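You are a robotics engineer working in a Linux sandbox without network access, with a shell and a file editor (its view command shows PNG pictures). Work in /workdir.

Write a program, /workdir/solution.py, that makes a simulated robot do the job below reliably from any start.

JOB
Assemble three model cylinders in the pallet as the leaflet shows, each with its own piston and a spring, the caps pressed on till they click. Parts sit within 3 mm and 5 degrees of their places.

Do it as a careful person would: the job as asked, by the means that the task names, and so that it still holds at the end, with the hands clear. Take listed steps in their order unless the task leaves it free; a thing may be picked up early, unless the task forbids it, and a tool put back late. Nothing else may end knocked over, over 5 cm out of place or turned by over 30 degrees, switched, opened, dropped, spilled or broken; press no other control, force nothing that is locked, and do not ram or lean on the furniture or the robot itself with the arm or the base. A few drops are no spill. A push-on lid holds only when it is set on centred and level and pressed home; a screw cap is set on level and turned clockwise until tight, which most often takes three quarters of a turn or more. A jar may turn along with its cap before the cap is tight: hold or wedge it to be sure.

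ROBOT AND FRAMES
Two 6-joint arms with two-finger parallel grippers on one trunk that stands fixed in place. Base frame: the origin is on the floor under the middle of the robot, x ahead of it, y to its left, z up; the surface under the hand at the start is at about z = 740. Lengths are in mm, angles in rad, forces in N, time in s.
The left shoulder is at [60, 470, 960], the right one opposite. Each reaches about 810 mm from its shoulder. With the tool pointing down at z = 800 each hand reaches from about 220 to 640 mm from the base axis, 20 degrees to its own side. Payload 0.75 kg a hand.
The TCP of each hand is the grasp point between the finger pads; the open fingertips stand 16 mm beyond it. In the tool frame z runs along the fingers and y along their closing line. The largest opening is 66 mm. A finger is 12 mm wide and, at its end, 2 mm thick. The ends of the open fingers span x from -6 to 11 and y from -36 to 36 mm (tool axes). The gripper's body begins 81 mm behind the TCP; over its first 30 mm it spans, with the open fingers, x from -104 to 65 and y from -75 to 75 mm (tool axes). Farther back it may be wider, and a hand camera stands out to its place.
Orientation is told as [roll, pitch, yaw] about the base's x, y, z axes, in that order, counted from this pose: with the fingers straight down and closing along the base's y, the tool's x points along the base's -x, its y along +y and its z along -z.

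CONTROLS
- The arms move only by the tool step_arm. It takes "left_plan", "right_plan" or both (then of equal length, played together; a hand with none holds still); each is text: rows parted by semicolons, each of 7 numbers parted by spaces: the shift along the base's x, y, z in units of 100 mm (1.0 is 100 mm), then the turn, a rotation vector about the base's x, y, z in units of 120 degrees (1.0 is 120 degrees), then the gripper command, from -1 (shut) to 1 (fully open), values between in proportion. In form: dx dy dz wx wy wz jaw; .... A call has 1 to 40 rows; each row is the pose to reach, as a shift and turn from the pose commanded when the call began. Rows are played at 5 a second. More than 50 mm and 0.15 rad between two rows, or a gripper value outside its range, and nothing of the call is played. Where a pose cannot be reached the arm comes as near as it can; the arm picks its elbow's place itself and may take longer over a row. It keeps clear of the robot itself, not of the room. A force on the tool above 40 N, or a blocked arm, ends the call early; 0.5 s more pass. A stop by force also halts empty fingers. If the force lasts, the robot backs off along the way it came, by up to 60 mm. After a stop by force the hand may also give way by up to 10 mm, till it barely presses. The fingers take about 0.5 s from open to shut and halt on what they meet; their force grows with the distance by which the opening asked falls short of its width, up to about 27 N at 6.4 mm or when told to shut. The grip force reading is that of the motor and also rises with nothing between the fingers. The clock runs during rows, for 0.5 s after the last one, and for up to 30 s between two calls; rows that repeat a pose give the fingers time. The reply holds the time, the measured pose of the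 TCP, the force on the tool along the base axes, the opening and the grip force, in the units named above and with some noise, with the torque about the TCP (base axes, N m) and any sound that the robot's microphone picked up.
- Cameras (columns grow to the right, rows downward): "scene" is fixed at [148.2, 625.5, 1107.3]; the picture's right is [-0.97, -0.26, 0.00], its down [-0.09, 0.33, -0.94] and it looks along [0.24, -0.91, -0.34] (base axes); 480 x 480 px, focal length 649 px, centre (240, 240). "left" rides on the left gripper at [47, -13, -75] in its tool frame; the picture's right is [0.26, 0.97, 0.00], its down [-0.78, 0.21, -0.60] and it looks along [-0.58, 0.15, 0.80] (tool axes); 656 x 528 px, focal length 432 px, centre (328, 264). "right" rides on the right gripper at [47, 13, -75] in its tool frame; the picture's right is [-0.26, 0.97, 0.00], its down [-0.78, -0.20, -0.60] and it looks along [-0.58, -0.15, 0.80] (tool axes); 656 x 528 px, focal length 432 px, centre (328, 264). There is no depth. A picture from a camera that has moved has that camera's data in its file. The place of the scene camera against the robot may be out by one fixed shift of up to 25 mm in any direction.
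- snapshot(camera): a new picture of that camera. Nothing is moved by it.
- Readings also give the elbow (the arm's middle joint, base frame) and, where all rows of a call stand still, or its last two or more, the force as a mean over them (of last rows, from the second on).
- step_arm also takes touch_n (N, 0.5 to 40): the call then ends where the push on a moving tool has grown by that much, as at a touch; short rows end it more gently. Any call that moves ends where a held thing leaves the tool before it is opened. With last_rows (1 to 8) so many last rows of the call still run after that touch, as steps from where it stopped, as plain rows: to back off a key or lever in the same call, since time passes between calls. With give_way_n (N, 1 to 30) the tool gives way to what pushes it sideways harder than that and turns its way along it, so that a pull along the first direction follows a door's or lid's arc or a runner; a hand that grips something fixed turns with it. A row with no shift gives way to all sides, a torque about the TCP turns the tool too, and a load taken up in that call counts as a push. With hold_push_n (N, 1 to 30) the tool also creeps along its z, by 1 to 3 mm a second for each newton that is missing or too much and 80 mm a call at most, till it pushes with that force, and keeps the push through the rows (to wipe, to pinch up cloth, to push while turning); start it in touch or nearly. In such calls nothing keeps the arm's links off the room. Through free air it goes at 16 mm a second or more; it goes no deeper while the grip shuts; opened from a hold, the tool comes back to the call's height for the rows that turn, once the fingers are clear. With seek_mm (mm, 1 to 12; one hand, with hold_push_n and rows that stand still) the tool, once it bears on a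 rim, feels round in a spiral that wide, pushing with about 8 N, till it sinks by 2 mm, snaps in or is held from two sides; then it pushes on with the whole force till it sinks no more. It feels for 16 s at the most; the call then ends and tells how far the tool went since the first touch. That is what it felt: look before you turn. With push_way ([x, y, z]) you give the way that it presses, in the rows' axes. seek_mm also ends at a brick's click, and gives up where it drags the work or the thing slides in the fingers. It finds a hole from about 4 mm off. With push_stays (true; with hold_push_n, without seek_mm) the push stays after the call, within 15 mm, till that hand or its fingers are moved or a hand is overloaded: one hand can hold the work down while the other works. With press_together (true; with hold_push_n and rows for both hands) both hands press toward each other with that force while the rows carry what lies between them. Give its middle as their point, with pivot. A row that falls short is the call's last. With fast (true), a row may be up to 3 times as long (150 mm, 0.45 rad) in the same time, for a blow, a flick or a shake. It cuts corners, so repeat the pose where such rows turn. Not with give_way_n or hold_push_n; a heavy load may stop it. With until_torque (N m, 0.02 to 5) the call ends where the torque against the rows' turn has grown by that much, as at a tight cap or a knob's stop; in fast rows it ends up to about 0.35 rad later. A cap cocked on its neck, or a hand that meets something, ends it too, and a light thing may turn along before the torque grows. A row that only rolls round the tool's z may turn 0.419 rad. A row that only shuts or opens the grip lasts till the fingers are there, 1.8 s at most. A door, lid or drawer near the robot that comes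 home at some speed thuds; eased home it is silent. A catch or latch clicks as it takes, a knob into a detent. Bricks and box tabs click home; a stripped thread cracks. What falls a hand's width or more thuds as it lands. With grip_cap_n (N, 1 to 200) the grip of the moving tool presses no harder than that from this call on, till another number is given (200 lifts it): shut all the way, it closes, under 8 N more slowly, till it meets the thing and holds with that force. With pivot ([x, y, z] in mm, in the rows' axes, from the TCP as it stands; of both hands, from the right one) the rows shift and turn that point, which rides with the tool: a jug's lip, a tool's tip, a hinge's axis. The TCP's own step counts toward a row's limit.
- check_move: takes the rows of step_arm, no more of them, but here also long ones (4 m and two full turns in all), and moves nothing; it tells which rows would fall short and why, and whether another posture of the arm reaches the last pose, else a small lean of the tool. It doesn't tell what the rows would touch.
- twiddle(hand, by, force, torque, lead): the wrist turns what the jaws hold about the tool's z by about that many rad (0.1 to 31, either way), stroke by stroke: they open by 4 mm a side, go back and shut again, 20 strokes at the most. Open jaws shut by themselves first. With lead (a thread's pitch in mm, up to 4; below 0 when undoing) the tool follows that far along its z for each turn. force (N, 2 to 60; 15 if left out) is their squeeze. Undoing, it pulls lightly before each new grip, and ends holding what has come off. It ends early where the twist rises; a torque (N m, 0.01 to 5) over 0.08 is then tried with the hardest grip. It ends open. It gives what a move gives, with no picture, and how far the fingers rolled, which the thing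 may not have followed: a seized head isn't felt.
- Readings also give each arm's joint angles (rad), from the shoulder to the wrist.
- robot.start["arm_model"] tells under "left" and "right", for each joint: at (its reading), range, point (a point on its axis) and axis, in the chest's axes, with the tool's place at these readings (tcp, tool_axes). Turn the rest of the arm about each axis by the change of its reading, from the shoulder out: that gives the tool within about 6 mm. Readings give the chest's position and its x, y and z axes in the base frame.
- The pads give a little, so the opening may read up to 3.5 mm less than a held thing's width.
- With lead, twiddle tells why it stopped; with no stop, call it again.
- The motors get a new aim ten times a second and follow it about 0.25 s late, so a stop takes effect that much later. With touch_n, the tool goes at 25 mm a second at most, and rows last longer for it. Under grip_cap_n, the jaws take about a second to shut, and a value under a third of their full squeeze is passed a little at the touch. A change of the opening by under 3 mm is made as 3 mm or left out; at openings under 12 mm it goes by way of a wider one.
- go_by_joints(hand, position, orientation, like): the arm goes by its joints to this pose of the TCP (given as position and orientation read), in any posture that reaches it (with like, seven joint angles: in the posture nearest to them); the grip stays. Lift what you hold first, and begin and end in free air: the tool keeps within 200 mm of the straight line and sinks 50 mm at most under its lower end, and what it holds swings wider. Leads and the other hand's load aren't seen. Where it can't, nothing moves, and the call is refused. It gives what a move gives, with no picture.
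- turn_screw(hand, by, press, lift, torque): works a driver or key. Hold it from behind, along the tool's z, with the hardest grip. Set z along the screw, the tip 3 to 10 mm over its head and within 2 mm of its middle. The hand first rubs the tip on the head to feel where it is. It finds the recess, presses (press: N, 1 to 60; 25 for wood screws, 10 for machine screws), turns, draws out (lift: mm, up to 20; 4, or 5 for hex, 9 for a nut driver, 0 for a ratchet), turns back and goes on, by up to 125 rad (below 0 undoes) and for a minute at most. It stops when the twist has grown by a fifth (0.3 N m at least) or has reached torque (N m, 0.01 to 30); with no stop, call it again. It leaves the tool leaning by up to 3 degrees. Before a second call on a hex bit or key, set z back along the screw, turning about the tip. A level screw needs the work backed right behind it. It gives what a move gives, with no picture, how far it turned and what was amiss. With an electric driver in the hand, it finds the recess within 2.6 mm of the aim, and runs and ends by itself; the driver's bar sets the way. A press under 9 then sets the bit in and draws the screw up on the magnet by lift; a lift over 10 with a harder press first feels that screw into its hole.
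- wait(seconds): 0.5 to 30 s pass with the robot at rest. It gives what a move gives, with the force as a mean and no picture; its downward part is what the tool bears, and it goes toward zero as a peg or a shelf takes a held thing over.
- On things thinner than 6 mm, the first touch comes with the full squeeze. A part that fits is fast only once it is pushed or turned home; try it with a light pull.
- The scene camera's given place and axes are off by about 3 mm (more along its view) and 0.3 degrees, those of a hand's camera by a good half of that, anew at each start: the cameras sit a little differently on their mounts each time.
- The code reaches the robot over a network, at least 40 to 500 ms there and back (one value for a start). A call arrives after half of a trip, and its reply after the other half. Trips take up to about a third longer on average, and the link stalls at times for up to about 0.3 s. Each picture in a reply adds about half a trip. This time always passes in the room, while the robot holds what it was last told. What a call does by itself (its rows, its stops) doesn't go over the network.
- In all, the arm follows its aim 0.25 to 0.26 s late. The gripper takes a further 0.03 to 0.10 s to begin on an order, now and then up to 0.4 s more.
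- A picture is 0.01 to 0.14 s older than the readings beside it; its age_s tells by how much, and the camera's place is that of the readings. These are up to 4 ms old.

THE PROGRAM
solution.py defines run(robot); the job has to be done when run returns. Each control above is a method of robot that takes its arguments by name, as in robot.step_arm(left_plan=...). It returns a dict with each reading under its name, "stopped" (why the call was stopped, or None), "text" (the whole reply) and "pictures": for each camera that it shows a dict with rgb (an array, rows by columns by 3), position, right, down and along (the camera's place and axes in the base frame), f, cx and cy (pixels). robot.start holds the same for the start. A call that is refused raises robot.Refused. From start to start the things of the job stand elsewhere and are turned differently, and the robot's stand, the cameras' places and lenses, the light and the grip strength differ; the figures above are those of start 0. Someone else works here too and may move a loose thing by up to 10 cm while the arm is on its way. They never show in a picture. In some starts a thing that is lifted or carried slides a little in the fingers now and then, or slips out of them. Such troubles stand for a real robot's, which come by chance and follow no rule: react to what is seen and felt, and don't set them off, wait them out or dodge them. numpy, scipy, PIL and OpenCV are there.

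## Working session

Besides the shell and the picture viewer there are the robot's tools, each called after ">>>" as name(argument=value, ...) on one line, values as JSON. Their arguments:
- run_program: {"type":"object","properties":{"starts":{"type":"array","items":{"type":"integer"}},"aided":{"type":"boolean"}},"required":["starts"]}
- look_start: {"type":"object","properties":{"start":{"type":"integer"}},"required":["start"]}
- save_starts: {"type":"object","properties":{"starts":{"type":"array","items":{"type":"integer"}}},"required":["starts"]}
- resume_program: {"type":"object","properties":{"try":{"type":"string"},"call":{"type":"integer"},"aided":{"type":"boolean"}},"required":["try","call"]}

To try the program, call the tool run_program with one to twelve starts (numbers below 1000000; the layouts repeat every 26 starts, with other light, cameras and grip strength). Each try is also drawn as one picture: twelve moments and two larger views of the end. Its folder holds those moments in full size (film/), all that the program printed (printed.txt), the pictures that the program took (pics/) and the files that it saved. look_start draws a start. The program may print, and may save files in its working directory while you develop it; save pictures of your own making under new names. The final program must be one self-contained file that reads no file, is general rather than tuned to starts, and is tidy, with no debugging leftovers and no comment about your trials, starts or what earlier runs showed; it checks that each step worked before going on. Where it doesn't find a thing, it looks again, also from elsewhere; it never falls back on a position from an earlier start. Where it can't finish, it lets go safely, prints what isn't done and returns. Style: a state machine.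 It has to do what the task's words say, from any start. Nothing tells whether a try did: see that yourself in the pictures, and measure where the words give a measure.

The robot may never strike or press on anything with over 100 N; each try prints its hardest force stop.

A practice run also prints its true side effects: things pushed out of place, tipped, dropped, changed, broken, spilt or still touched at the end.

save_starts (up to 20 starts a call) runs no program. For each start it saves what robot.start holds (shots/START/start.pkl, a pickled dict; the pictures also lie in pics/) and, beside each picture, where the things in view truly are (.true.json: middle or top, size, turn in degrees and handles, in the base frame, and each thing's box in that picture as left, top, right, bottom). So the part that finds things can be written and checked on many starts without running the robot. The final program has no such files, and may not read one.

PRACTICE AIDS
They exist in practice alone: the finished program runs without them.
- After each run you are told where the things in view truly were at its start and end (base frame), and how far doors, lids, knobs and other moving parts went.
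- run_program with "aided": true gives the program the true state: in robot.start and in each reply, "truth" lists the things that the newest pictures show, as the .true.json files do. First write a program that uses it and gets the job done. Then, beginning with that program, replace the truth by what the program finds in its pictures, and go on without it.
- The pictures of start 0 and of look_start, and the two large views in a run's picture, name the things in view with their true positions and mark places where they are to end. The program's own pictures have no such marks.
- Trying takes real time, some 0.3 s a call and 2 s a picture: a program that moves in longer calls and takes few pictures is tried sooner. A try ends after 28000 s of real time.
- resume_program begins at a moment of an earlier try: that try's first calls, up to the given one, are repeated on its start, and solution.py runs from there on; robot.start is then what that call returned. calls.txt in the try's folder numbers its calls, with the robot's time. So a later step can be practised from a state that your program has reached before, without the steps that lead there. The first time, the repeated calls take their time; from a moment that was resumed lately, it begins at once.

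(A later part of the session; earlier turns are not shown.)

View /tmp/v/a.png

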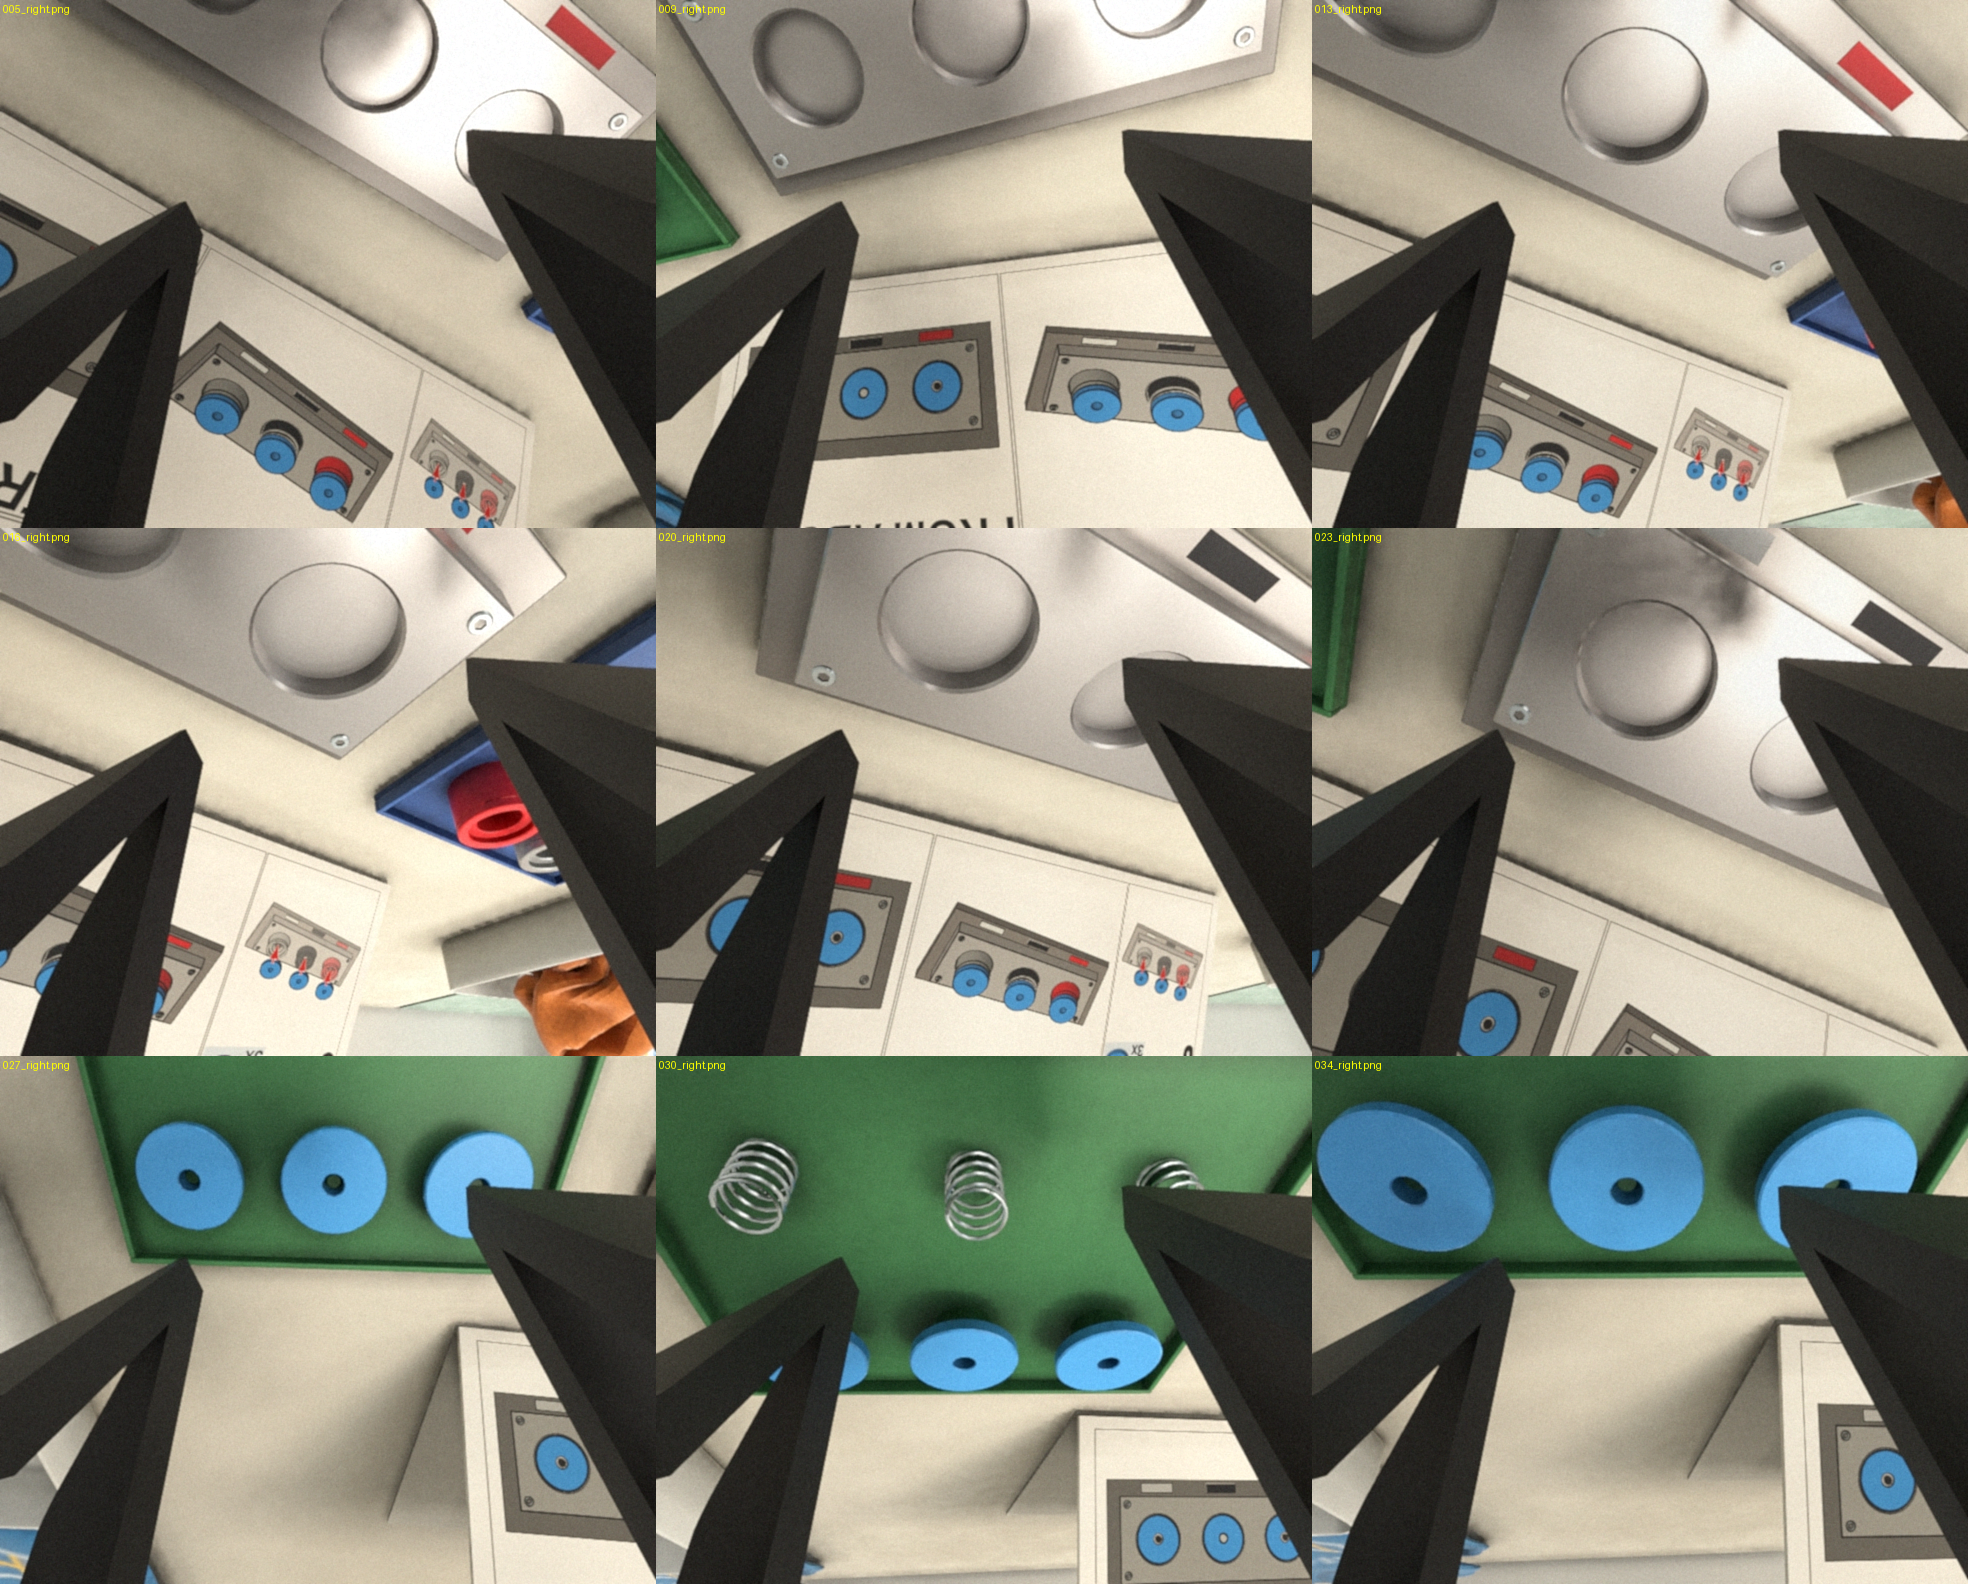

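View /tmp/v/b.png

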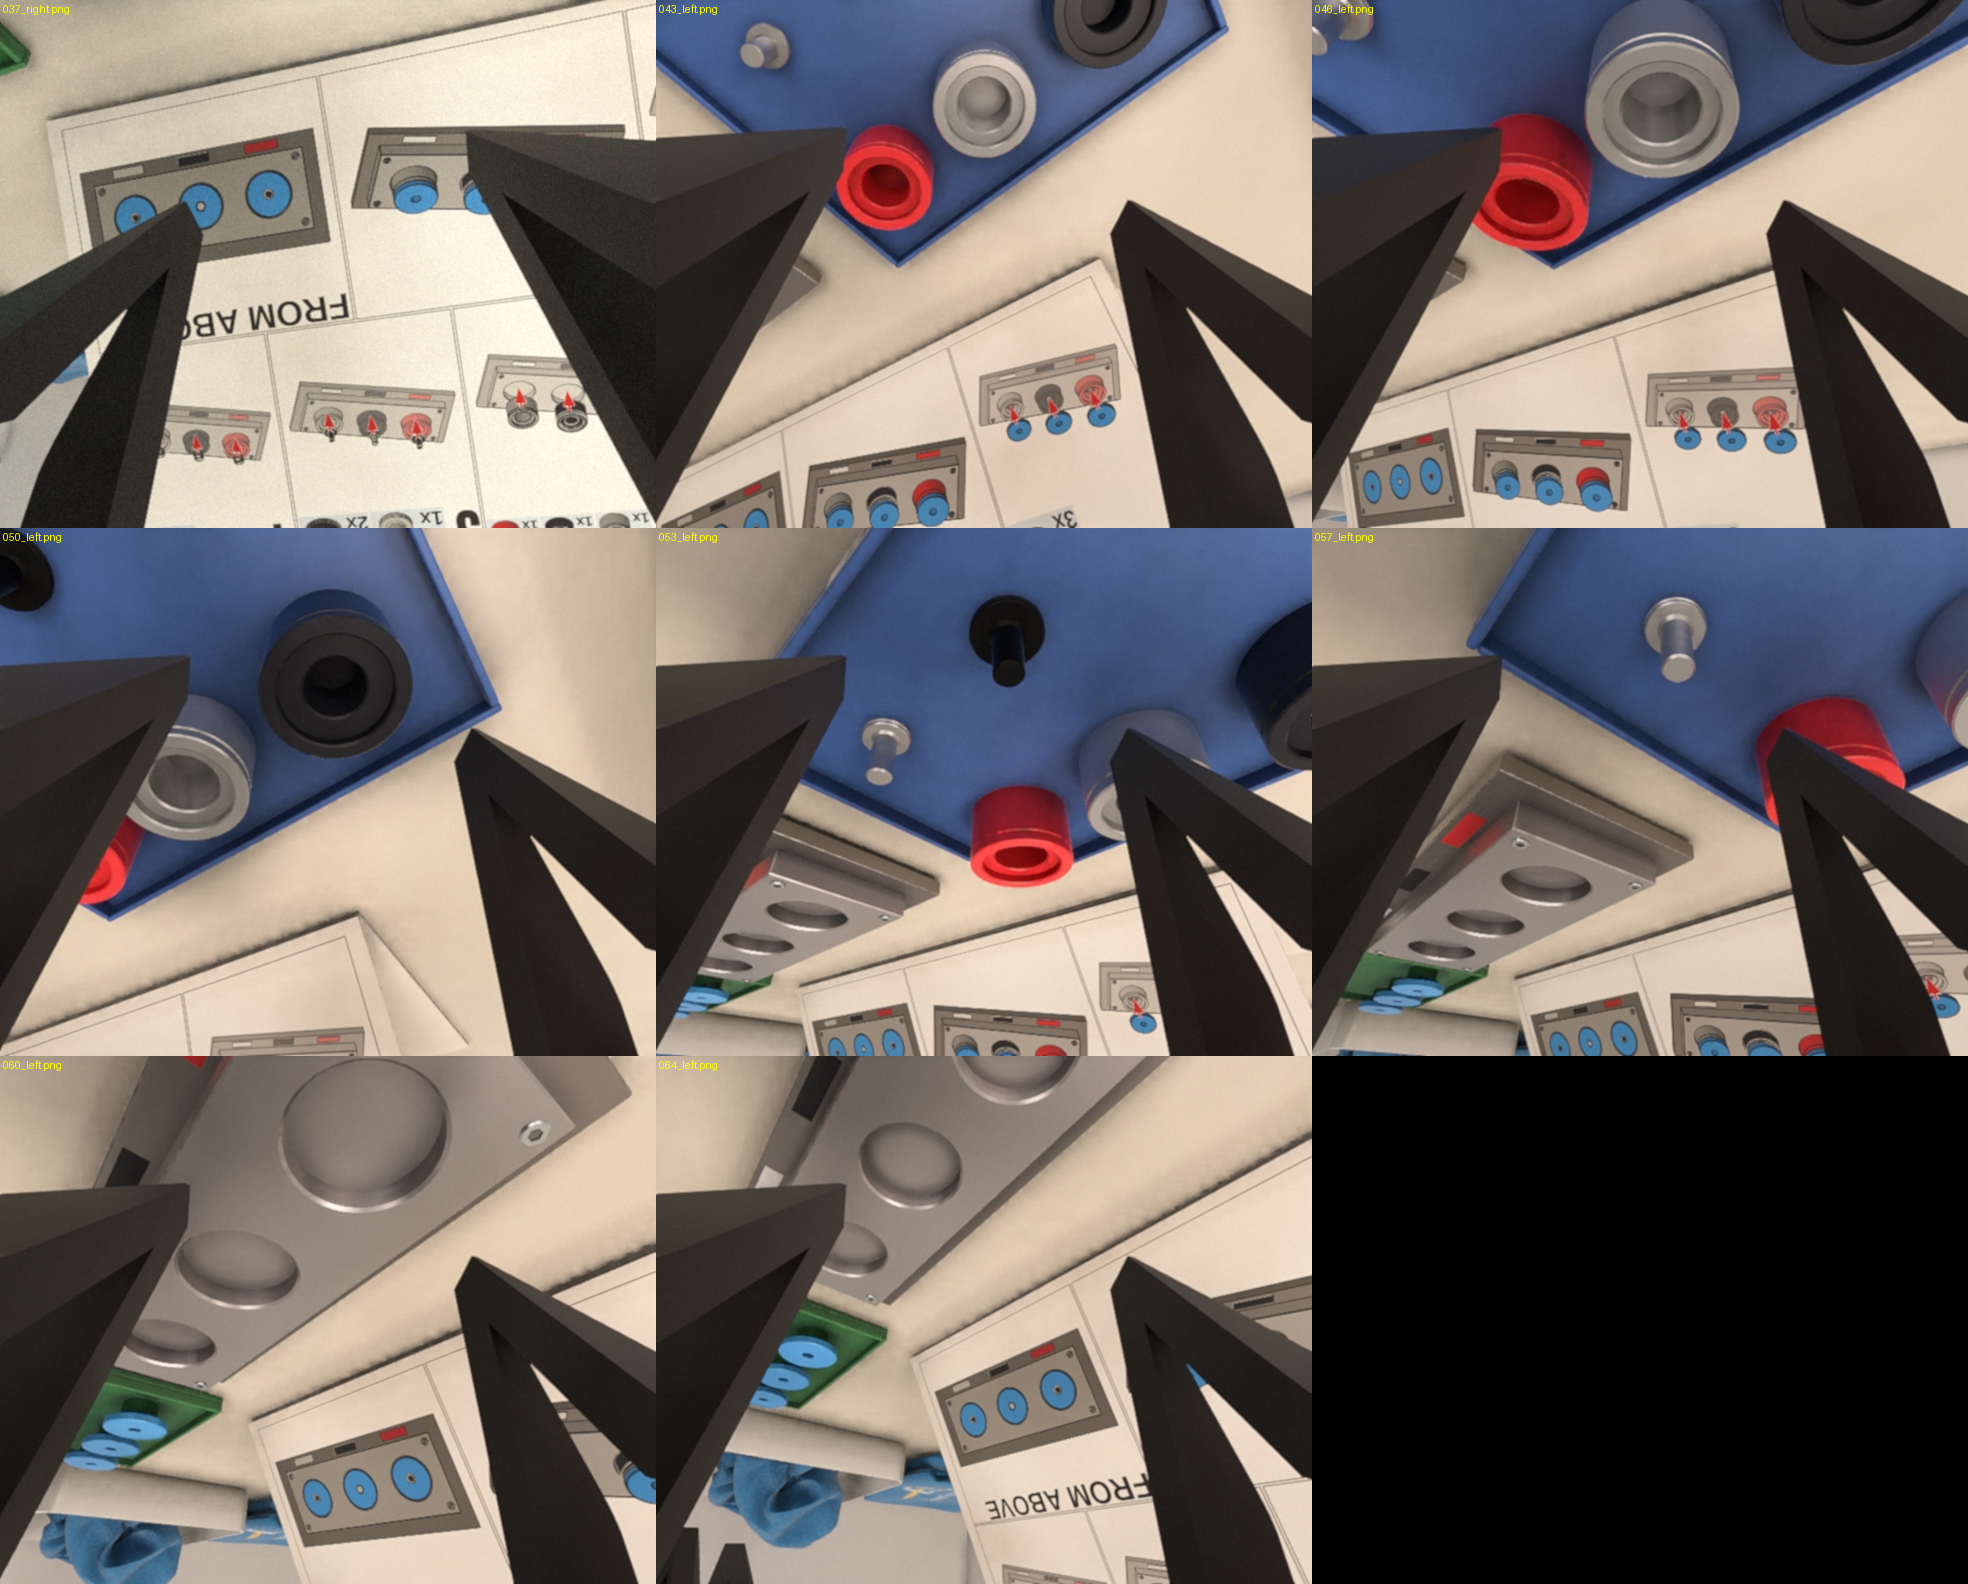

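```bash
cd /workdir; cat > dev/t1.py <<'E'
import numpy as np, pickle, cv2
from scipy.spatial.transform import Rotation as Ro
R0=np.diag([-1.,1,-1])
def rot(o): return Ro.from_euler('xyz',o).as_matrix()@R0
for h in ['left','right']:
    ims=[]
    for s in range(26):
        d=pickle.load(open(f'shots/{s}/start.pkl','rb')); p=d['pictures'][h]
        R=rot(d[h+'_orientation']); c=R.T@(p['position']-np.array(d[h+'_position']))
        A=R.T@np.c_[p['right'],p['down'],p['along']]
        if s<6: print(h,s,c.round(1),A.T.round(3).ravel(),d[h+'_finger_gap'],p['f'],p['cx'],p['cy'])
        ims.append(p['rgb'])
    ims=np.array(ims)
    x=[(150,100),(440,180)] if h=='left' else [(440,100),(150,180)]
    rows=[np.hstack([cv2.resize(im[y0:y0+70,x0:x0+70],None,fx=2,fy=2,interpolation=cv2.INTER_CUBIC) for im in ims[:10]]) for x0,y0 in x]
    cv2.imwrite(f'/tmp/v/{h}.png',np.vstack(rows)[:,:,::-1])
cv2.imwrite('/tmp/v/a.png',np.vstack([cv2.imread(f'/tmp/v/{h}.png') for h in ['left','right']]))
E
python3 dev/t1.py
```

```text
left 0 [ 46.8 -12.4 -75. ] [ 0.257  0.966 -0.001 -0.777  0.206 -0.595 -0.575  0.154  0.803] 66.1 431.9 328.0 264.0
left 1 [ 46.8 -12.  -75. ] [ 0.256  0.967  0.001 -0.776  0.205 -0.597 -0.577  0.152  0.803] 66.0 431.9 328.0 264.0
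left 2 [ 47.2 -12.6 -75.3] [ 0.257  0.966  0.    -0.775  0.207 -0.596 -0.577  0.153  0.803] 65.9 431.9 328.0 264.0
left 3 [ 46.9 -12.4 -75.3] [ 0.254  0.967  0.    -0.777  0.204 -0.596 -0.576  0.151  0.803] 66.0 431.9 328.0 264.0
left 4 [ 47.  -12.1 -74.9] [ 0.256  0.967 -0.001 -0.776  0.205 -0.597 -0.577  0.153  0.802] 65.9 431.9 328.0 264.0
left 5 [ 47.3 -12.6 -75.2] [ 0.258  0.966  0.001 -0.776  0.207 -0.595 -0.575  0.153  0.804] 66.0 431.9 328.0 264.0
right 0 [ 47.2  12.9 -75.4] [-0.256  0.967  0.001 -0.776 -0.205 -0.596 -0.576 -0.153  0.803] 66.1 431.9 328.0 264.0
right 1 [ 47.3  12.5 -75.8] [-0.255  0.967 -0.    -0.775 -0.205 -0.598 -0.579 -0.153  0.801] 66.0 431.9 328.0 264.0
right 2 [ 46.9  12.2 -75.2] [-0.255  0.967  0.001 -0.776 -0.203 -0.597 -0.577 -0.153  0.802] 65.9 431.9 328.0 264.0
right 3 [ 47.5  12.8 -75.6] [-0.257  0.966  0.001 -0.776 -0.205 -0.596 -0.576 -0.154  0.803] 66.0 431.9 328.0 264.0
right 4 [ 47.5  12.3 -75.8] [-0.256  0.967 -0.002 -0.776 -0.207 -0.595 -0.576 -0.152  0.803] 65.9 431.9 328.0 264.0
right 5 [ 46.8  12.7 -75.7] [-0.256  0.967  0.002 -0.777 -0.204 -0.596 -0.576 -0.155  0.803] 66.0 431.9 328.0 264.0
```

View /tmp/v/a.png

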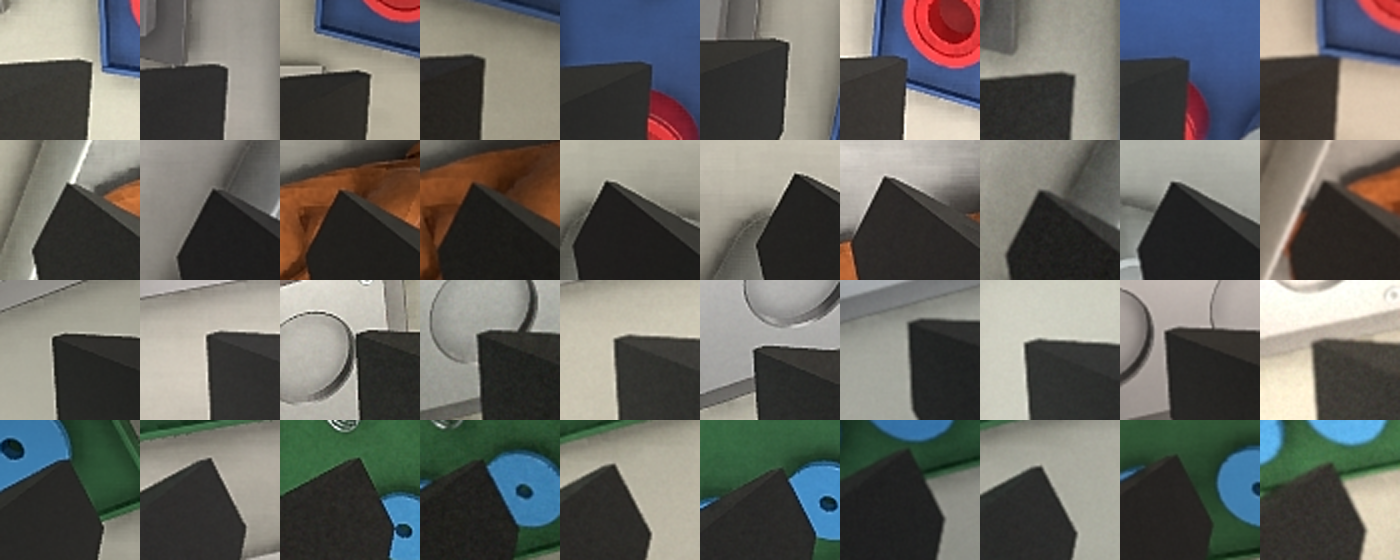

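```bash
cd /workdir; cat > dev/tk.py <<'E'
import numpy as np, pickle, cv2
from scipy.spatial.transform import Rotation as Ro
from scipy.optimize import least_squares
from scipy import ndimage as ndi
np.set_printoptions(suppress=True,precision=2,linewidth=200)
R0=np.diag([-1.,1,-1])
def rot(o): return Ro.from_euler('xyz',o).as_matrix()@R0
def rv(v): return Ro.from_rotvec(v).as_matrix()
def orth(A):
    u,s,v=np.linalg.svd(A); return u@v
def load(run):
    L=pickle.load(open(run+'/log.pkl','rb')); out=[]; last=None
    for i,(n,k,r) in enumerate(L):
        if 'left_position' in r: last=r
        if n=='snapshot':
            h=k['camera']; p=r['pictures'][h]
            out.append(dict(i=i,h=h,rgb=p['rgb'],c=np.array(p['position']),R=orth(np.c_[p['right'],p['down'],p['along']]),f=p['f'],read=last,truth=r.get('truth')))
    return L,out
def proj(P,R,c,f=431.9):
    q=(P-c)@R
    return np.stack([328+f*q[...,0]/q[...,2],264+f*q[...,1]/q[...,2]],-1)-0.5,q[...,2]
def circ(x,y,z,r,n=60):
    a=np.linspace(0,2*np.pi,n); return np.c_[x+r*np.cos(a),y+r*np.sin(a),np.full(n,z)]
def rect(x,y,z,a,b):
    P=np.array([[-a,-b],[a,-b],[a,b],[-a,b],[-a,-b]])/2
    Q=np.vstack([np.linspace(P[i],P[i+1],30) for i in range(4)])
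    return np.c_[Q+[x,y],np.full(len(Q),z)]
def draw(rgb,curves,R,c,sc=1,col=(255,255,0)):
    im=cv2.resize(rgb,None,fx=sc,fy=sc,interpolation=cv2.INTER_CUBIC)
    for P in curves:
        u,z=proj(P,R,c); u=(u+.5)*sc-.5
        for i in range(len(u)-1):
            if z[i]>20 and z[i+1]>20 and np.abs(u[i:i+2]).max()<5000:
                cv2.line(im,tuple(np.int32(u[i]*16).tolist()),tuple(np.int32(u[i+1]*16).tolist()),col,1,cv2.LINE_AA,4)
    return im
def grid(ims,cols,out):
    while len(ims)%cols: ims.append(ims[0]*0)
    cv2.imwrite(out,np.vstack([np.hstack(ims[i:i+cols]) for i in range(0,len(ims),cols)])[:,:,::-1])
E
cat > dev/t2.py <<'E'
from tk import *
L,S=load('runs/004_start9')
cur=[rect(378,-140,750,100,224),rect(378,-140,764,70,200),rect(373,105,752,150,185),rect(373,-385,752,150,185)]+[circ(378,-140+k*62,764,21) for k in(-1,0,1)]+[circ(405,105+k*55,770,20) for k in(-1,0,1)]+[circ(405,-385+k*55,764,20) for k in(-1,0,1)]+[circ(338,105+k*55,748,10) for k in(-1,0,1)]
grid([draw(S[i]['rgb'],cur,S[i]['R'],S[i]['c']) for i in [0,3,7,11,14,17]],3,'/tmp/v/a.png')
E
PYTHONPATH=dev python3 dev/t2.py
```

```text
Traceback (most recent call last):
  File "/workdir/dev/t2.py", line 1, in <module>
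    from tk import *
  File "/workdir/dev/tk.py", line 1, in <module>
    import numpy as np, pickle, cv2
ModuleNotFoundError: No module named 'cv2'
```

View /tmp/v/a.png

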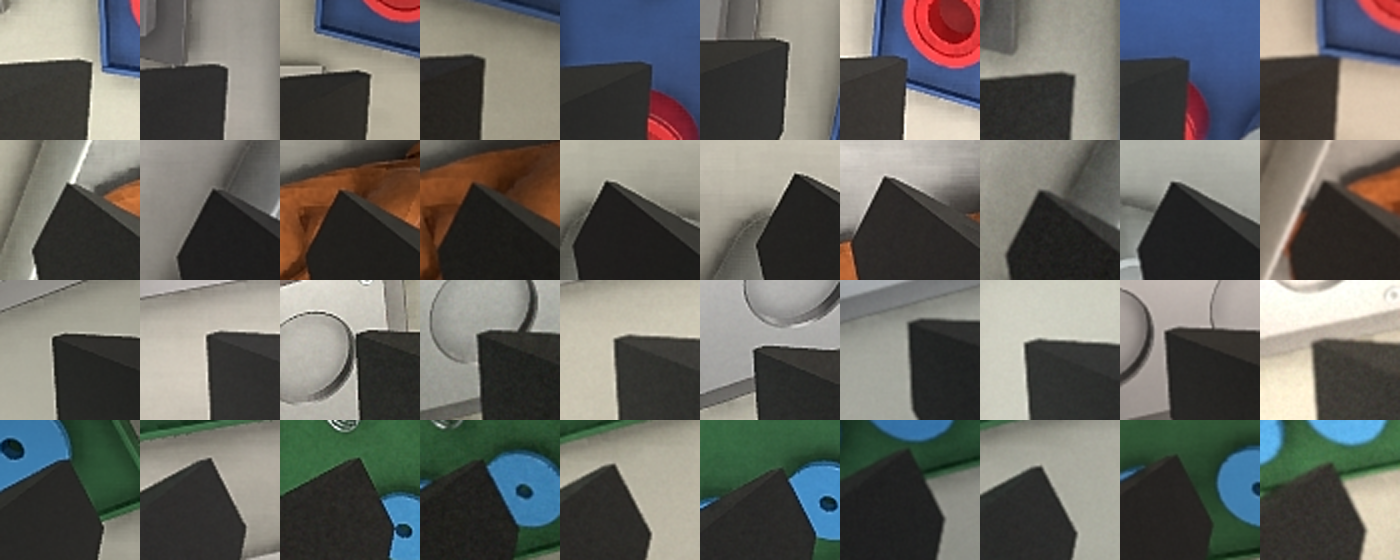

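```bash
cd /workdir; python3 dev/t2.py
```

```text
(no output)
```

View /tmp/v/a.png

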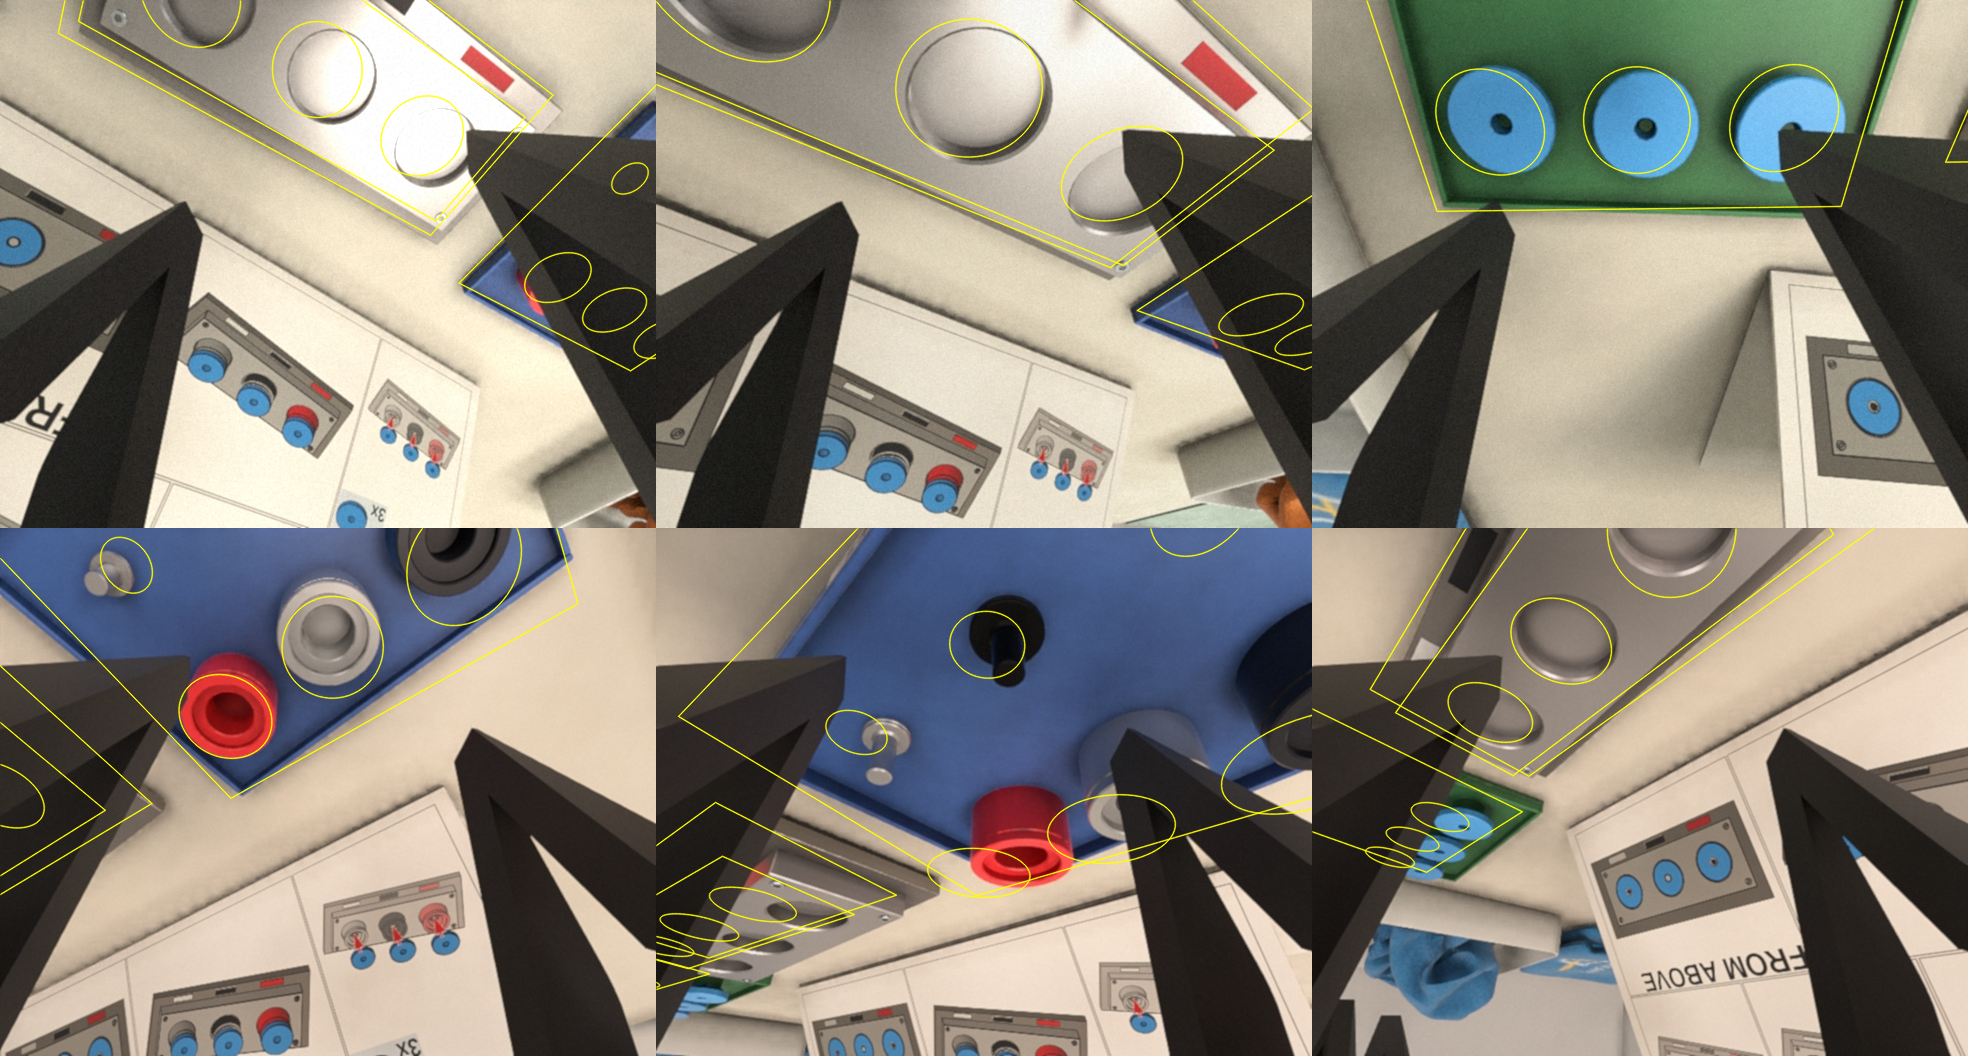

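```bash
cd /workdir; cat > dev/kin.py <<'E'
from tk import *
IDX=[0,1,3,4,5,6]
class Kin:
    def __init__(s,start,h):
        m=start['arm_model'][h]; C=np.array(start['chest axes']).T; c=np.array(start['chest position'])
        C=np.eye(3); c=np.array([0,0,960.])
        s.q0=np.array(m['at'])[IDX]; s.P=np.array(m['point'])[IDX]@C.T+c; A=np.array(m['axis'])[IDX]@C.T; s.A=A/np.linalg.norm(A,axis=1)[:,None]
        s.p0=C@np.array(m['tcp'])+c; s.R0=orth(C@np.array(m['tool_axes']).T); s.rng=np.array(m['range'])[IDX]
    def fk(s,q,jac=False):
        R=np.eye(3); t=np.zeros(3); ax=[]; pt=[]
        for a,p,d in zip(s.A,s.P,q-s.q0):
            ax.append(R@a); pt.append(R@p+t); Q=rv(a*d); t=t+R@(p-Q@p); R=R@Q
        p=R@s.p0+t
        if not jac: return p,R@s.R0
        ax=np.array(ax); return p,R@s.R0,np.vstack([np.cross(ax,p-np.array(pt)).T,ax.T])
    def ik(s,p,R,q):
        q=q.copy()
        for i in range(50):
            p1,R1,J=s.fk(q,True); e=np.r_[p-p1,200*Ro.from_matrix(R@R1.T).as_rotvec()]; J=J*np.array([1,1,1,200,200,200])[:,None]
            if np.abs(e).max()<1e-3: break
            d=np.linalg.solve(J.T@J+1*np.eye(6),J.T@e); q+=d*min(1,.3/np.abs(d).max())
        return q
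E
cat > dev/t3.py <<'E'
from kin import *
L,S=load('runs/004_start9')
st=L[0][2]
for h in ['right','left']:
    K=Kin(st,h)
    pc=np.array(st[h+'_position']); Rc=rot(st[h+'_orientation'])
    n=0
    for nm,k,r in L[1:]:
        if nm!='step_arm' or h+'_plan' not in k: continue
        row=np.array(k[h+'_plan'].split(';')[-1].split(),float)
        pc=pc+row[:3]*100; Rc=rv(row[3:6]*np.radians(120))@Rc
        q=np.array(r[h+'_joint angles'])[IDX]; p,R,J=K.fk(q,True)
        pr=np.array(r[h+'_position']); Rr=rot(r[h+'_orientation'])
        qr=K.ik(pr,Rr,q); qc=K.ik(pc,Rc,q)
        tau=J.T@np.r_[np.array(r[h+'_force'])/1000,r[h+'_moment']]
        n+=1
        if n<45: print(h[0],(p-pr).round(1),q,'cmd-read',((qc-qr)*1000).round(0),'tau',tau.round(2))
E
python3 dev/t3.py
```

```text
r [0.5 0.2 0.4] [0.8  0.42 1.51 0.02 1.21 0.  ] cmd-read [  1.   8.   3. -16.  -6.   0.] tau [ 0.24 -0.82 -0.66  0.16 -0.09  0.04]
r [-0.3  0.2 -0.1] [ 0.77  0.53  1.51  0.01  1.13 -0.01] cmd-read [  2.  11. -21. -22.  -3.   8.] tau [0.26 0.37 1.17 0.14 0.74 0.05]
r [-0.3  0.2 -0.1] [ 0.77  0.53  1.49 -0.01  1.13 -0.01] cmd-read [  3.  10. -22. -18.  -1.  15.] tau [ 0.01  0.22  0.83 -0.02  0.52 -0.03]
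r [-0.2  0.7 -0.4] [ 0.77  0.54  1.47 -0.02  1.14  0.81] cmd-read [  7.  16. -29.  -5.   9.  11.] tau [-0.17  0.72  1.29 -0.07  0.63 -0.03]
r [ 0.2 -0.4 -0.2] [ 0.77  0.54  1.47 -0.01  1.12  0.81] cmd-read [  3.  10. -16.   6.  11.  -1.] tau [-0.03 -0.23 -0.24 -0.03 -0.08 -0.03]
r [0.2 0.3 0. ] [ 0.8   0.44  1.84  0.03  0.62 -0.02] cmd-read [ 11.  -6.  -7. -30.  -4.  28.] tau [-0.08 -0.2  -1.04  0.01 -0.55  0.02]
r [-0.   0.5  0.4] [ 0.8   0.43  1.85  0.01  0.61 -0.02] cmd-read [ 13.  -9.  -5. -42. -10.  45.] tau [-0.09  0.05 -0.48 -0.05 -0.28 -0.05]
r [-0.2  0.2 -0.5] [ 0.89  0.51  1.75 -0.01  0.52  0.01] cmd-read [  9.  16. -30. -42.  -0.  41.] tau [-0.68  0.04  0.89 -0.15  0.51 -0.02]
r [-0.4 -0.  -0.3] [ 0.89  0.53  1.73  0.    0.53 -0.01] cmd-read [  6.  16. -32. -45.   6.  49.] tau [ 0.1   0.18  0.82  0.01  0.44 -0.  ]
r [-0.5 -0.1 -0.4] [ 0.71  0.35  2.08 -0.01  0.38  0.01] cmd-read [  8.  -7.  -3. -62.  -6.  66.] tau [-0.06  0.07 -0.89 -0.01 -0.46  0.01]
r [-0.2  0.1  0.6] [0.7  0.33 2.1  0.   0.36 0.  ] cmd-read [  8.  -7.  -4. -65.  -5.  65.] tau [ 0.33  0.32 -0.48  0.09 -0.25  0.04]
r [0.6 0.2 0.5] [ 0.7   0.44  1.83  0.    0.86 -0.01] cmd-read [  7.  17. -28. -29.   8.  31.] tau [-0.12  0.28  0.66 -0.03  0.29  0.  ]
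r [0.2 0.2 0.2] [ 0.7   0.46  1.81 -0.01  0.88  0.  ] cmd-read [  8.  19. -31. -22.   8.  28.] tau [-0.09  0.26  1.14 -0.06  0.63 -0.02]
r [0.1 0.1 0. ] [ 0.26  0.23  2.04 -0.    0.88  0.02] cmd-read [  8.  -5.  -3. -22.  -1.  20.] tau [-0.17  0.12 -0.8  -0.01 -0.57  0.06]
r [0.2 0.  0.3] [ 0.25  0.21  2.06  0.    0.88 -0.  ] cmd-read [  7.  -6.  -1. -25.  -7.  24.] tau [ 0.34 -0.24 -1.08  0.16 -0.54  0.01]
r [ 0.3 -0.2  0.3] [ 0.29  0.12  2.52 -0.    0.23 -0.01] cmd-read [  21.   14.   -1. -106.  -17.  121.] tau [-0.3  -0.21 -0.79 -0.06 -0.36 -0.01]
r [-0.   0.4  0.1] [ 0.29  0.12  2.53  0.01  0.22 -0.  ] cmd-read [  25.   28.   -9. -126.  -16.  138.] tau [-0.06 -0.25 -0.1   0.05  0.02  0.05]
r [-0.6  0.3 -0.3] [ 0.25  0.24  2.3  -0.01  0.35  0.  ] cmd-read [ 10.  27. -25. -63.  -4.  78.] tau [-0.3  -0.08  0.41 -0.09  0.21 -0.03]
r [0.1 0.4 0.3] [ 0.25  0.24  2.28 -0.01  0.36  0.01] cmd-read [  7.  22. -22. -51.  -2.  67.] tau [ 0.19 -0.33  0.28 -0.    0.17 -0.03]
r [ 0.  -0.4 -0.5] [ 0.87  0.39  1.67 -0.46  0.89  1.19] cmd-read [  5.  19. -37.  -3.  18.  10.] tau [-0.02  0.51  1.24  0.22  0.61  0.  ]
r [0.1 0.  0.1] [ 0.88  0.39  1.66 -0.46  0.89  1.2 ] cmd-read [  7.  12. -34.   3.  13.   4.] tau [-0.58 -0.29  0.42 -0.15  0.45 -0.03]
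r [ 0.3 -0.3 -0.3] [0.5  0.15 1.93 0.02 1.07 0.01] cmd-read [  2.  -2.  -1. -15.  -1.   9.] tau [-0.08  0.28 -0.41 -0.05 -0.45  0.01]
l [0.3 0.2 0.5] [ 0.82  0.58  1.34  0.02  1.22 -0.  ] cmd-read [ -0.  18. -12. -18.  -4.   2.] tau [ 0.18 -0.3  -0.17  0.09 -0.    0.03]
l [-0.   0.4 -0.1] [ 0.82  0.6   1.34  0.    1.22 -0.01] cmd-read [ -0.  12. -19. -21.  -7.  10.] tau [0.13 0.98 1.8  0.07 0.95 0.03]
l [ 0.2  0.5 -0.7] [ 0.81  0.58  1.64 -0.    0.67 -0.01] cmd-read [  0. -10.  -5. -34.  -9.  35.] tau [ 0.2   0.2  -0.74  0.06 -0.49  0.01]
l [-0.5 -0.5  0.1] [ 0.81  0.56  1.66  0.    0.66 -0.01] cmd-read [  3.  -7. -15. -36.   2.  41.] tau [ 0.25  0.41 -0.38  0.07 -0.35  0.  ]
l [0.1 0.2 0.2] [ 0.73  0.57  1.59 -0.    0.96  0.  ] cmd-read [  2.  22. -26. -23.  -4.  26.] tau [ 0.31  0.42  1.17  0.12  0.64 -0.  ]
l [ 0.1  0.1 -0.3] [ 0.73  0.6   1.59 -0.    0.95  0.  ] cmd-read [  1.  23. -29. -21.  -4.  20.] tau [-0.09 -0.24  0.74 -0.02  0.61  0.02]
l [ 0.2 -0.3 -0.1] [ 0.91  0.52  1.84  0.01  0.52 -0.02] cmd-read [ 12.  -3.  -8. -50. -10.  53.] tau [-0.26  0.4  -0.75 -0.06 -0.48  0.  ]
l [ 0.5 -0.2  0.1] [ 0.92  0.5   1.86 -0.01  0.52  0.01] cmd-read [ 13.  -3. -11. -42.  -4.  47.] tau [-0.37  0.18 -0.65 -0.13 -0.4  -0.04]
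l [ 0.1 -0.5  0.5] [ 0.99  0.58  1.67 -0.    0.62  0.01] cmd-read [  9.  23. -37. -32.   3.  32.] tau [ 0.12 -0.06  0.76  0.02  0.46 -0.02]
l [-0.2  0.1  0. ] [ 0.99  0.61  1.65  0.01  0.63 -0.01] cmd-read [  8.  21. -33. -41.   2.  41.] tau [ 0.43 -0.1   0.84  0.11  0.52  0.02]
l [-0.3  0.2 -0.8] [ 1.04  0.97  0.86 -0.    0.97  0.  ] cmd-read [ 12.   8. -28. -27.   5.  20.] tau [-0.04  0.44  1.31 -0.02  1.03 -0.01]
l [-0.1 -0.1 -0.2] [ 1.05  0.97  0.89 -0.01  0.95  0.  ] cmd-read [ 12. -22. -16. -22.   6.  20.] tau [ 0.81 -0.18 -1.12  0.12 -0.94 -0.08]
l [ 0.  -0.1  0.1] [1.05 0.91 0.84 0.   1.05 0.  ] cmd-read [ 11. -25. -24. -23.   9.  17.] tau [-0.5   1.16  0.71 -0.16  0.16 -0.01]
l [-0.1  0.2  0.1] [1.05 0.91 0.83 0.   1.07 0.  ] cmd-read [ 11. -36.  -4. -25. -11.  17.] tau [ 0.12  1.13  0.58  0.02  0.03 -0.02]
l [ 0.1 -0.2 -0.8] [1.05 0.91 0.83 0.   1.07 0.  ] cmd-read [  9. -29. -11. -24.  -7.  15.] tau [ 0.01  0.65  0.52  0.02  0.21 -0.  ]
l [ 0.   0.1 -0.2] [1.05 0.91 0.83 0.   1.07 0.  ] cmd-read [  7. -27. -14. -23.  -6.  13.] tau [0.21 1.09 0.6  0.06 0.07 0.02]
l [ 0.2  0.4 -0.5] [1.05 0.91 0.82 0.   1.07 0.  ] cmd-read [  5. -24. -12. -22.  -7.  10.] tau [-0.49  0.52  0.57 -0.15  0.32 -0.01]
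l [ 0.3  0.2 -0.5] [1.05 0.91 0.82 0.   1.07 0.  ] cmd-read [  4. -21. -17. -21.  -6.   8.] tau [0.14 1.   0.83 0.06 0.34 0.03]
l [ 0.1  0.5 -0.6] [1.05 0.91 0.81 0.   1.07 0.  ] cmd-read [  2. -18. -14. -20.  -6.   6.] tau [ 0.27  1.    1.06  0.03  0.58 -0.04]
l [-0.   0.6 -0.7] [ 1.05  0.91  0.81  0.    1.08 -0.  ] cmd-read [  1. -17. -15. -21.  -7.   7.] tau [0.38 0.44 0.82 0.08 0.59 0.  ]
l [-0.  -0.  -0.7] [ 1.05  0.91  0.8   0.    1.07 -0.  ] cmd-read [  0. -11. -19. -21.   1.   8.] tau [1.15 0.41 0.22 0.35 0.05 0.03]
l [-0.1  0.1 -0.9] [ 1.05  0.91  0.8   0.    1.07 -0.01] cmd-read [ -1.  -9. -21. -21.   0.   8.] tau [ 0.2   0.37  0.79  0.06  0.63 -0.01]
l [ 0.  -0.1 -0.6] [ 1.05  0.91  0.8   0.    1.07 -0.01] cmd-read [  0. -13. -12. -21.  -3.   9.] tau [ 0.41  0.38  0.03  0.12 -0.13  0.01]
l [-0.  -0.2  0.5] [ 1.05  0.9   0.8   0.    1.07 -0.01] cmd-read [  2. -15.  -9. -23.  -2.  13.] tau [ 0.06 -0.29 -0.49  0.02 -0.32  0.02]
l [-0.3 -0.1 -0.2] [ 1.05  0.9   0.8   0.    1.07 -0.01] cmd-read [  4. -17.  -4. -23.  -3.  15.] tau [-0.59 -0.42 -0.98 -0.11 -0.78  0.02]
l [-0.3 -0.2  0.1] [ 1.05  0.9   0.81  0.    1.07 -0.01] cmd-read [  5. -21.  -1. -24.  -4.  17.] tau [-0.56 -0.39 -1.16 -0.15 -0.97 -0.03]
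l [ 0.1 -0.3  0.2] [ 1.05  0.9   0.81  0.    1.06 -0.01] cmd-read [  6. -21.  -8. -25.   0.  18.] tau [-0.12 -0.56 -1.46  0.02 -1.18  0.03]
l [-0.1 -0.2  0.8] [ 1.05  0.9   0.82  0.    1.06 -0.  ] cmd-read [  8. -24.  -7. -25.  -2.  18.] tau [-0.44 -0.32 -1.38 -0.13 -1.19  0.01]
l [-0.  -0.2  0.7] [ 1.05  0.9   0.82  0.    1.06 -0.  ] cmd-read [ 10. -27.  -2. -25.  -4.  19.] tau [ 0.22 -0.03 -1.16  0.04 -1.1  -0.01]
l [-0.3 -0.4  0.5] [ 1.05  0.9   0.83  0.    1.06 -0.  ] cmd-read [ 11. -23.  -8. -23.   0.  17.] tau [-0.02 -0.09 -1.29 -0.02 -1.2  -0.05]
l [-0.1 -0.  -0.1] [1.05 0.9  0.83 0.   1.06 0.  ] cmd-read [ 12. -24.  -6. -23.  -1.  17.] tau [ 0.2  -0.51 -1.51  0.04 -1.21 -0.02]
l [0.3 0.  0.3] [1.05 0.89 0.83 0.   1.06 0.  ] cmd-read [ 13. -26.  -1. -23.  -4.  18.] tau [-0.58 -0.25 -1.55 -0.14 -1.39 -0.  ]
l [-0.3 -0.3  0.4] [ 1.05  0.89  0.85 -0.    1.05  0.  ] cmd-read [ 12. -24.  -6. -23.  -1.  17.] tau [-0.41 -0.03 -1.14 -0.11 -1.07 -0.01]
l [ 0.2 -0.3  0.6] [ 1.05  0.89  0.85 -0.    1.05  0.01] cmd-read [ 13. -25.  -4. -23.  -2.  17.] tau [ 0.01 -0.31 -1.33 -0.04 -1.13 -0.05]
l [0.4 0.1 0.1] [ 1.05  0.89  0.85 -0.    1.04  0.01] cmd-read [ 10. -22. -13. -22.   4.  15.] tau [-0.41 -0.08 -1.16 -0.09 -1.06  0.04]
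l [-0.1  0.1 -0.4] [ 1.05  0.89  0.85 -0.    1.05  0.01] cmd-read [  9. -19. -18. -22.   4.  14.] tau [ 0.33  0.51  0.11  0.1  -0.14  0.02]
l [ 0.1 -0.1 -0.4] [ 1.05  0.89  0.85 -0.    1.05  0.01] cmd-read [  7. -15. -23. -21.   6.  12.] tau [-0.46  0.63  0.18 -0.13 -0.13  0.02]
l [-0.2 -0.2 -0.7] [ 1.05  0.89  0.85 -0.    1.05  0.01] cmd-read [  6. -13. -27. -21.   3.  11.] tau [0.18 0.47 0.52 0.06 0.27 0.02]
l [-0.1 -0.3  0.3] [ 1.05  0.89  0.85 -0.    1.05  0.01] cmd-read [  5. -16. -21. -20.   4.   9.] tau [-0.91 -0.34 -0.59 -0.26 -0.38  0.03]
l [-0.  -0.5  0.2] [ 1.05  0.89  0.85 -0.    1.04  0.01] cmd-read [  4. -19. -17. -20.   6.  10.] tau [-0.38 -0.38 -1.4  -0.09 -1.15  0.04]
l [-0.3 -0.  -0.3] [ 1.05  0.88  0.86 -0.    1.04  0.01] cmd-read [  3. -23. -10. -20.   2.   9.] tau [ 0.05  0.35 -0.93  0.05 -1.02  0.04]
l [-0.5 -0.4 -0.2] [1.05 0.88 0.86 0.   1.04 0.  ] cmd-read [  3. -25.  -4. -20.  -1.   8.] tau [ 0.38 -0.06 -1.31  0.11 -1.22  0.  ]
l [-0.  -0.   0.6] [1.05 0.87 0.87 0.   1.04 0.  ] cmd-read [  2. -26.  -4. -19.  -3.   8.] tau [-0.1   0.06 -1.08 -0.01 -1.02  0.03]
l [ 0.3 -0.1  0. ] [1.05 0.87 0.89 0.   1.03 0.  ] cmd-read [  1. -22. -12. -20.   3.   9.] tau [ 0.01 -0.15 -1.27  0.   -1.09 -0.01]
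```

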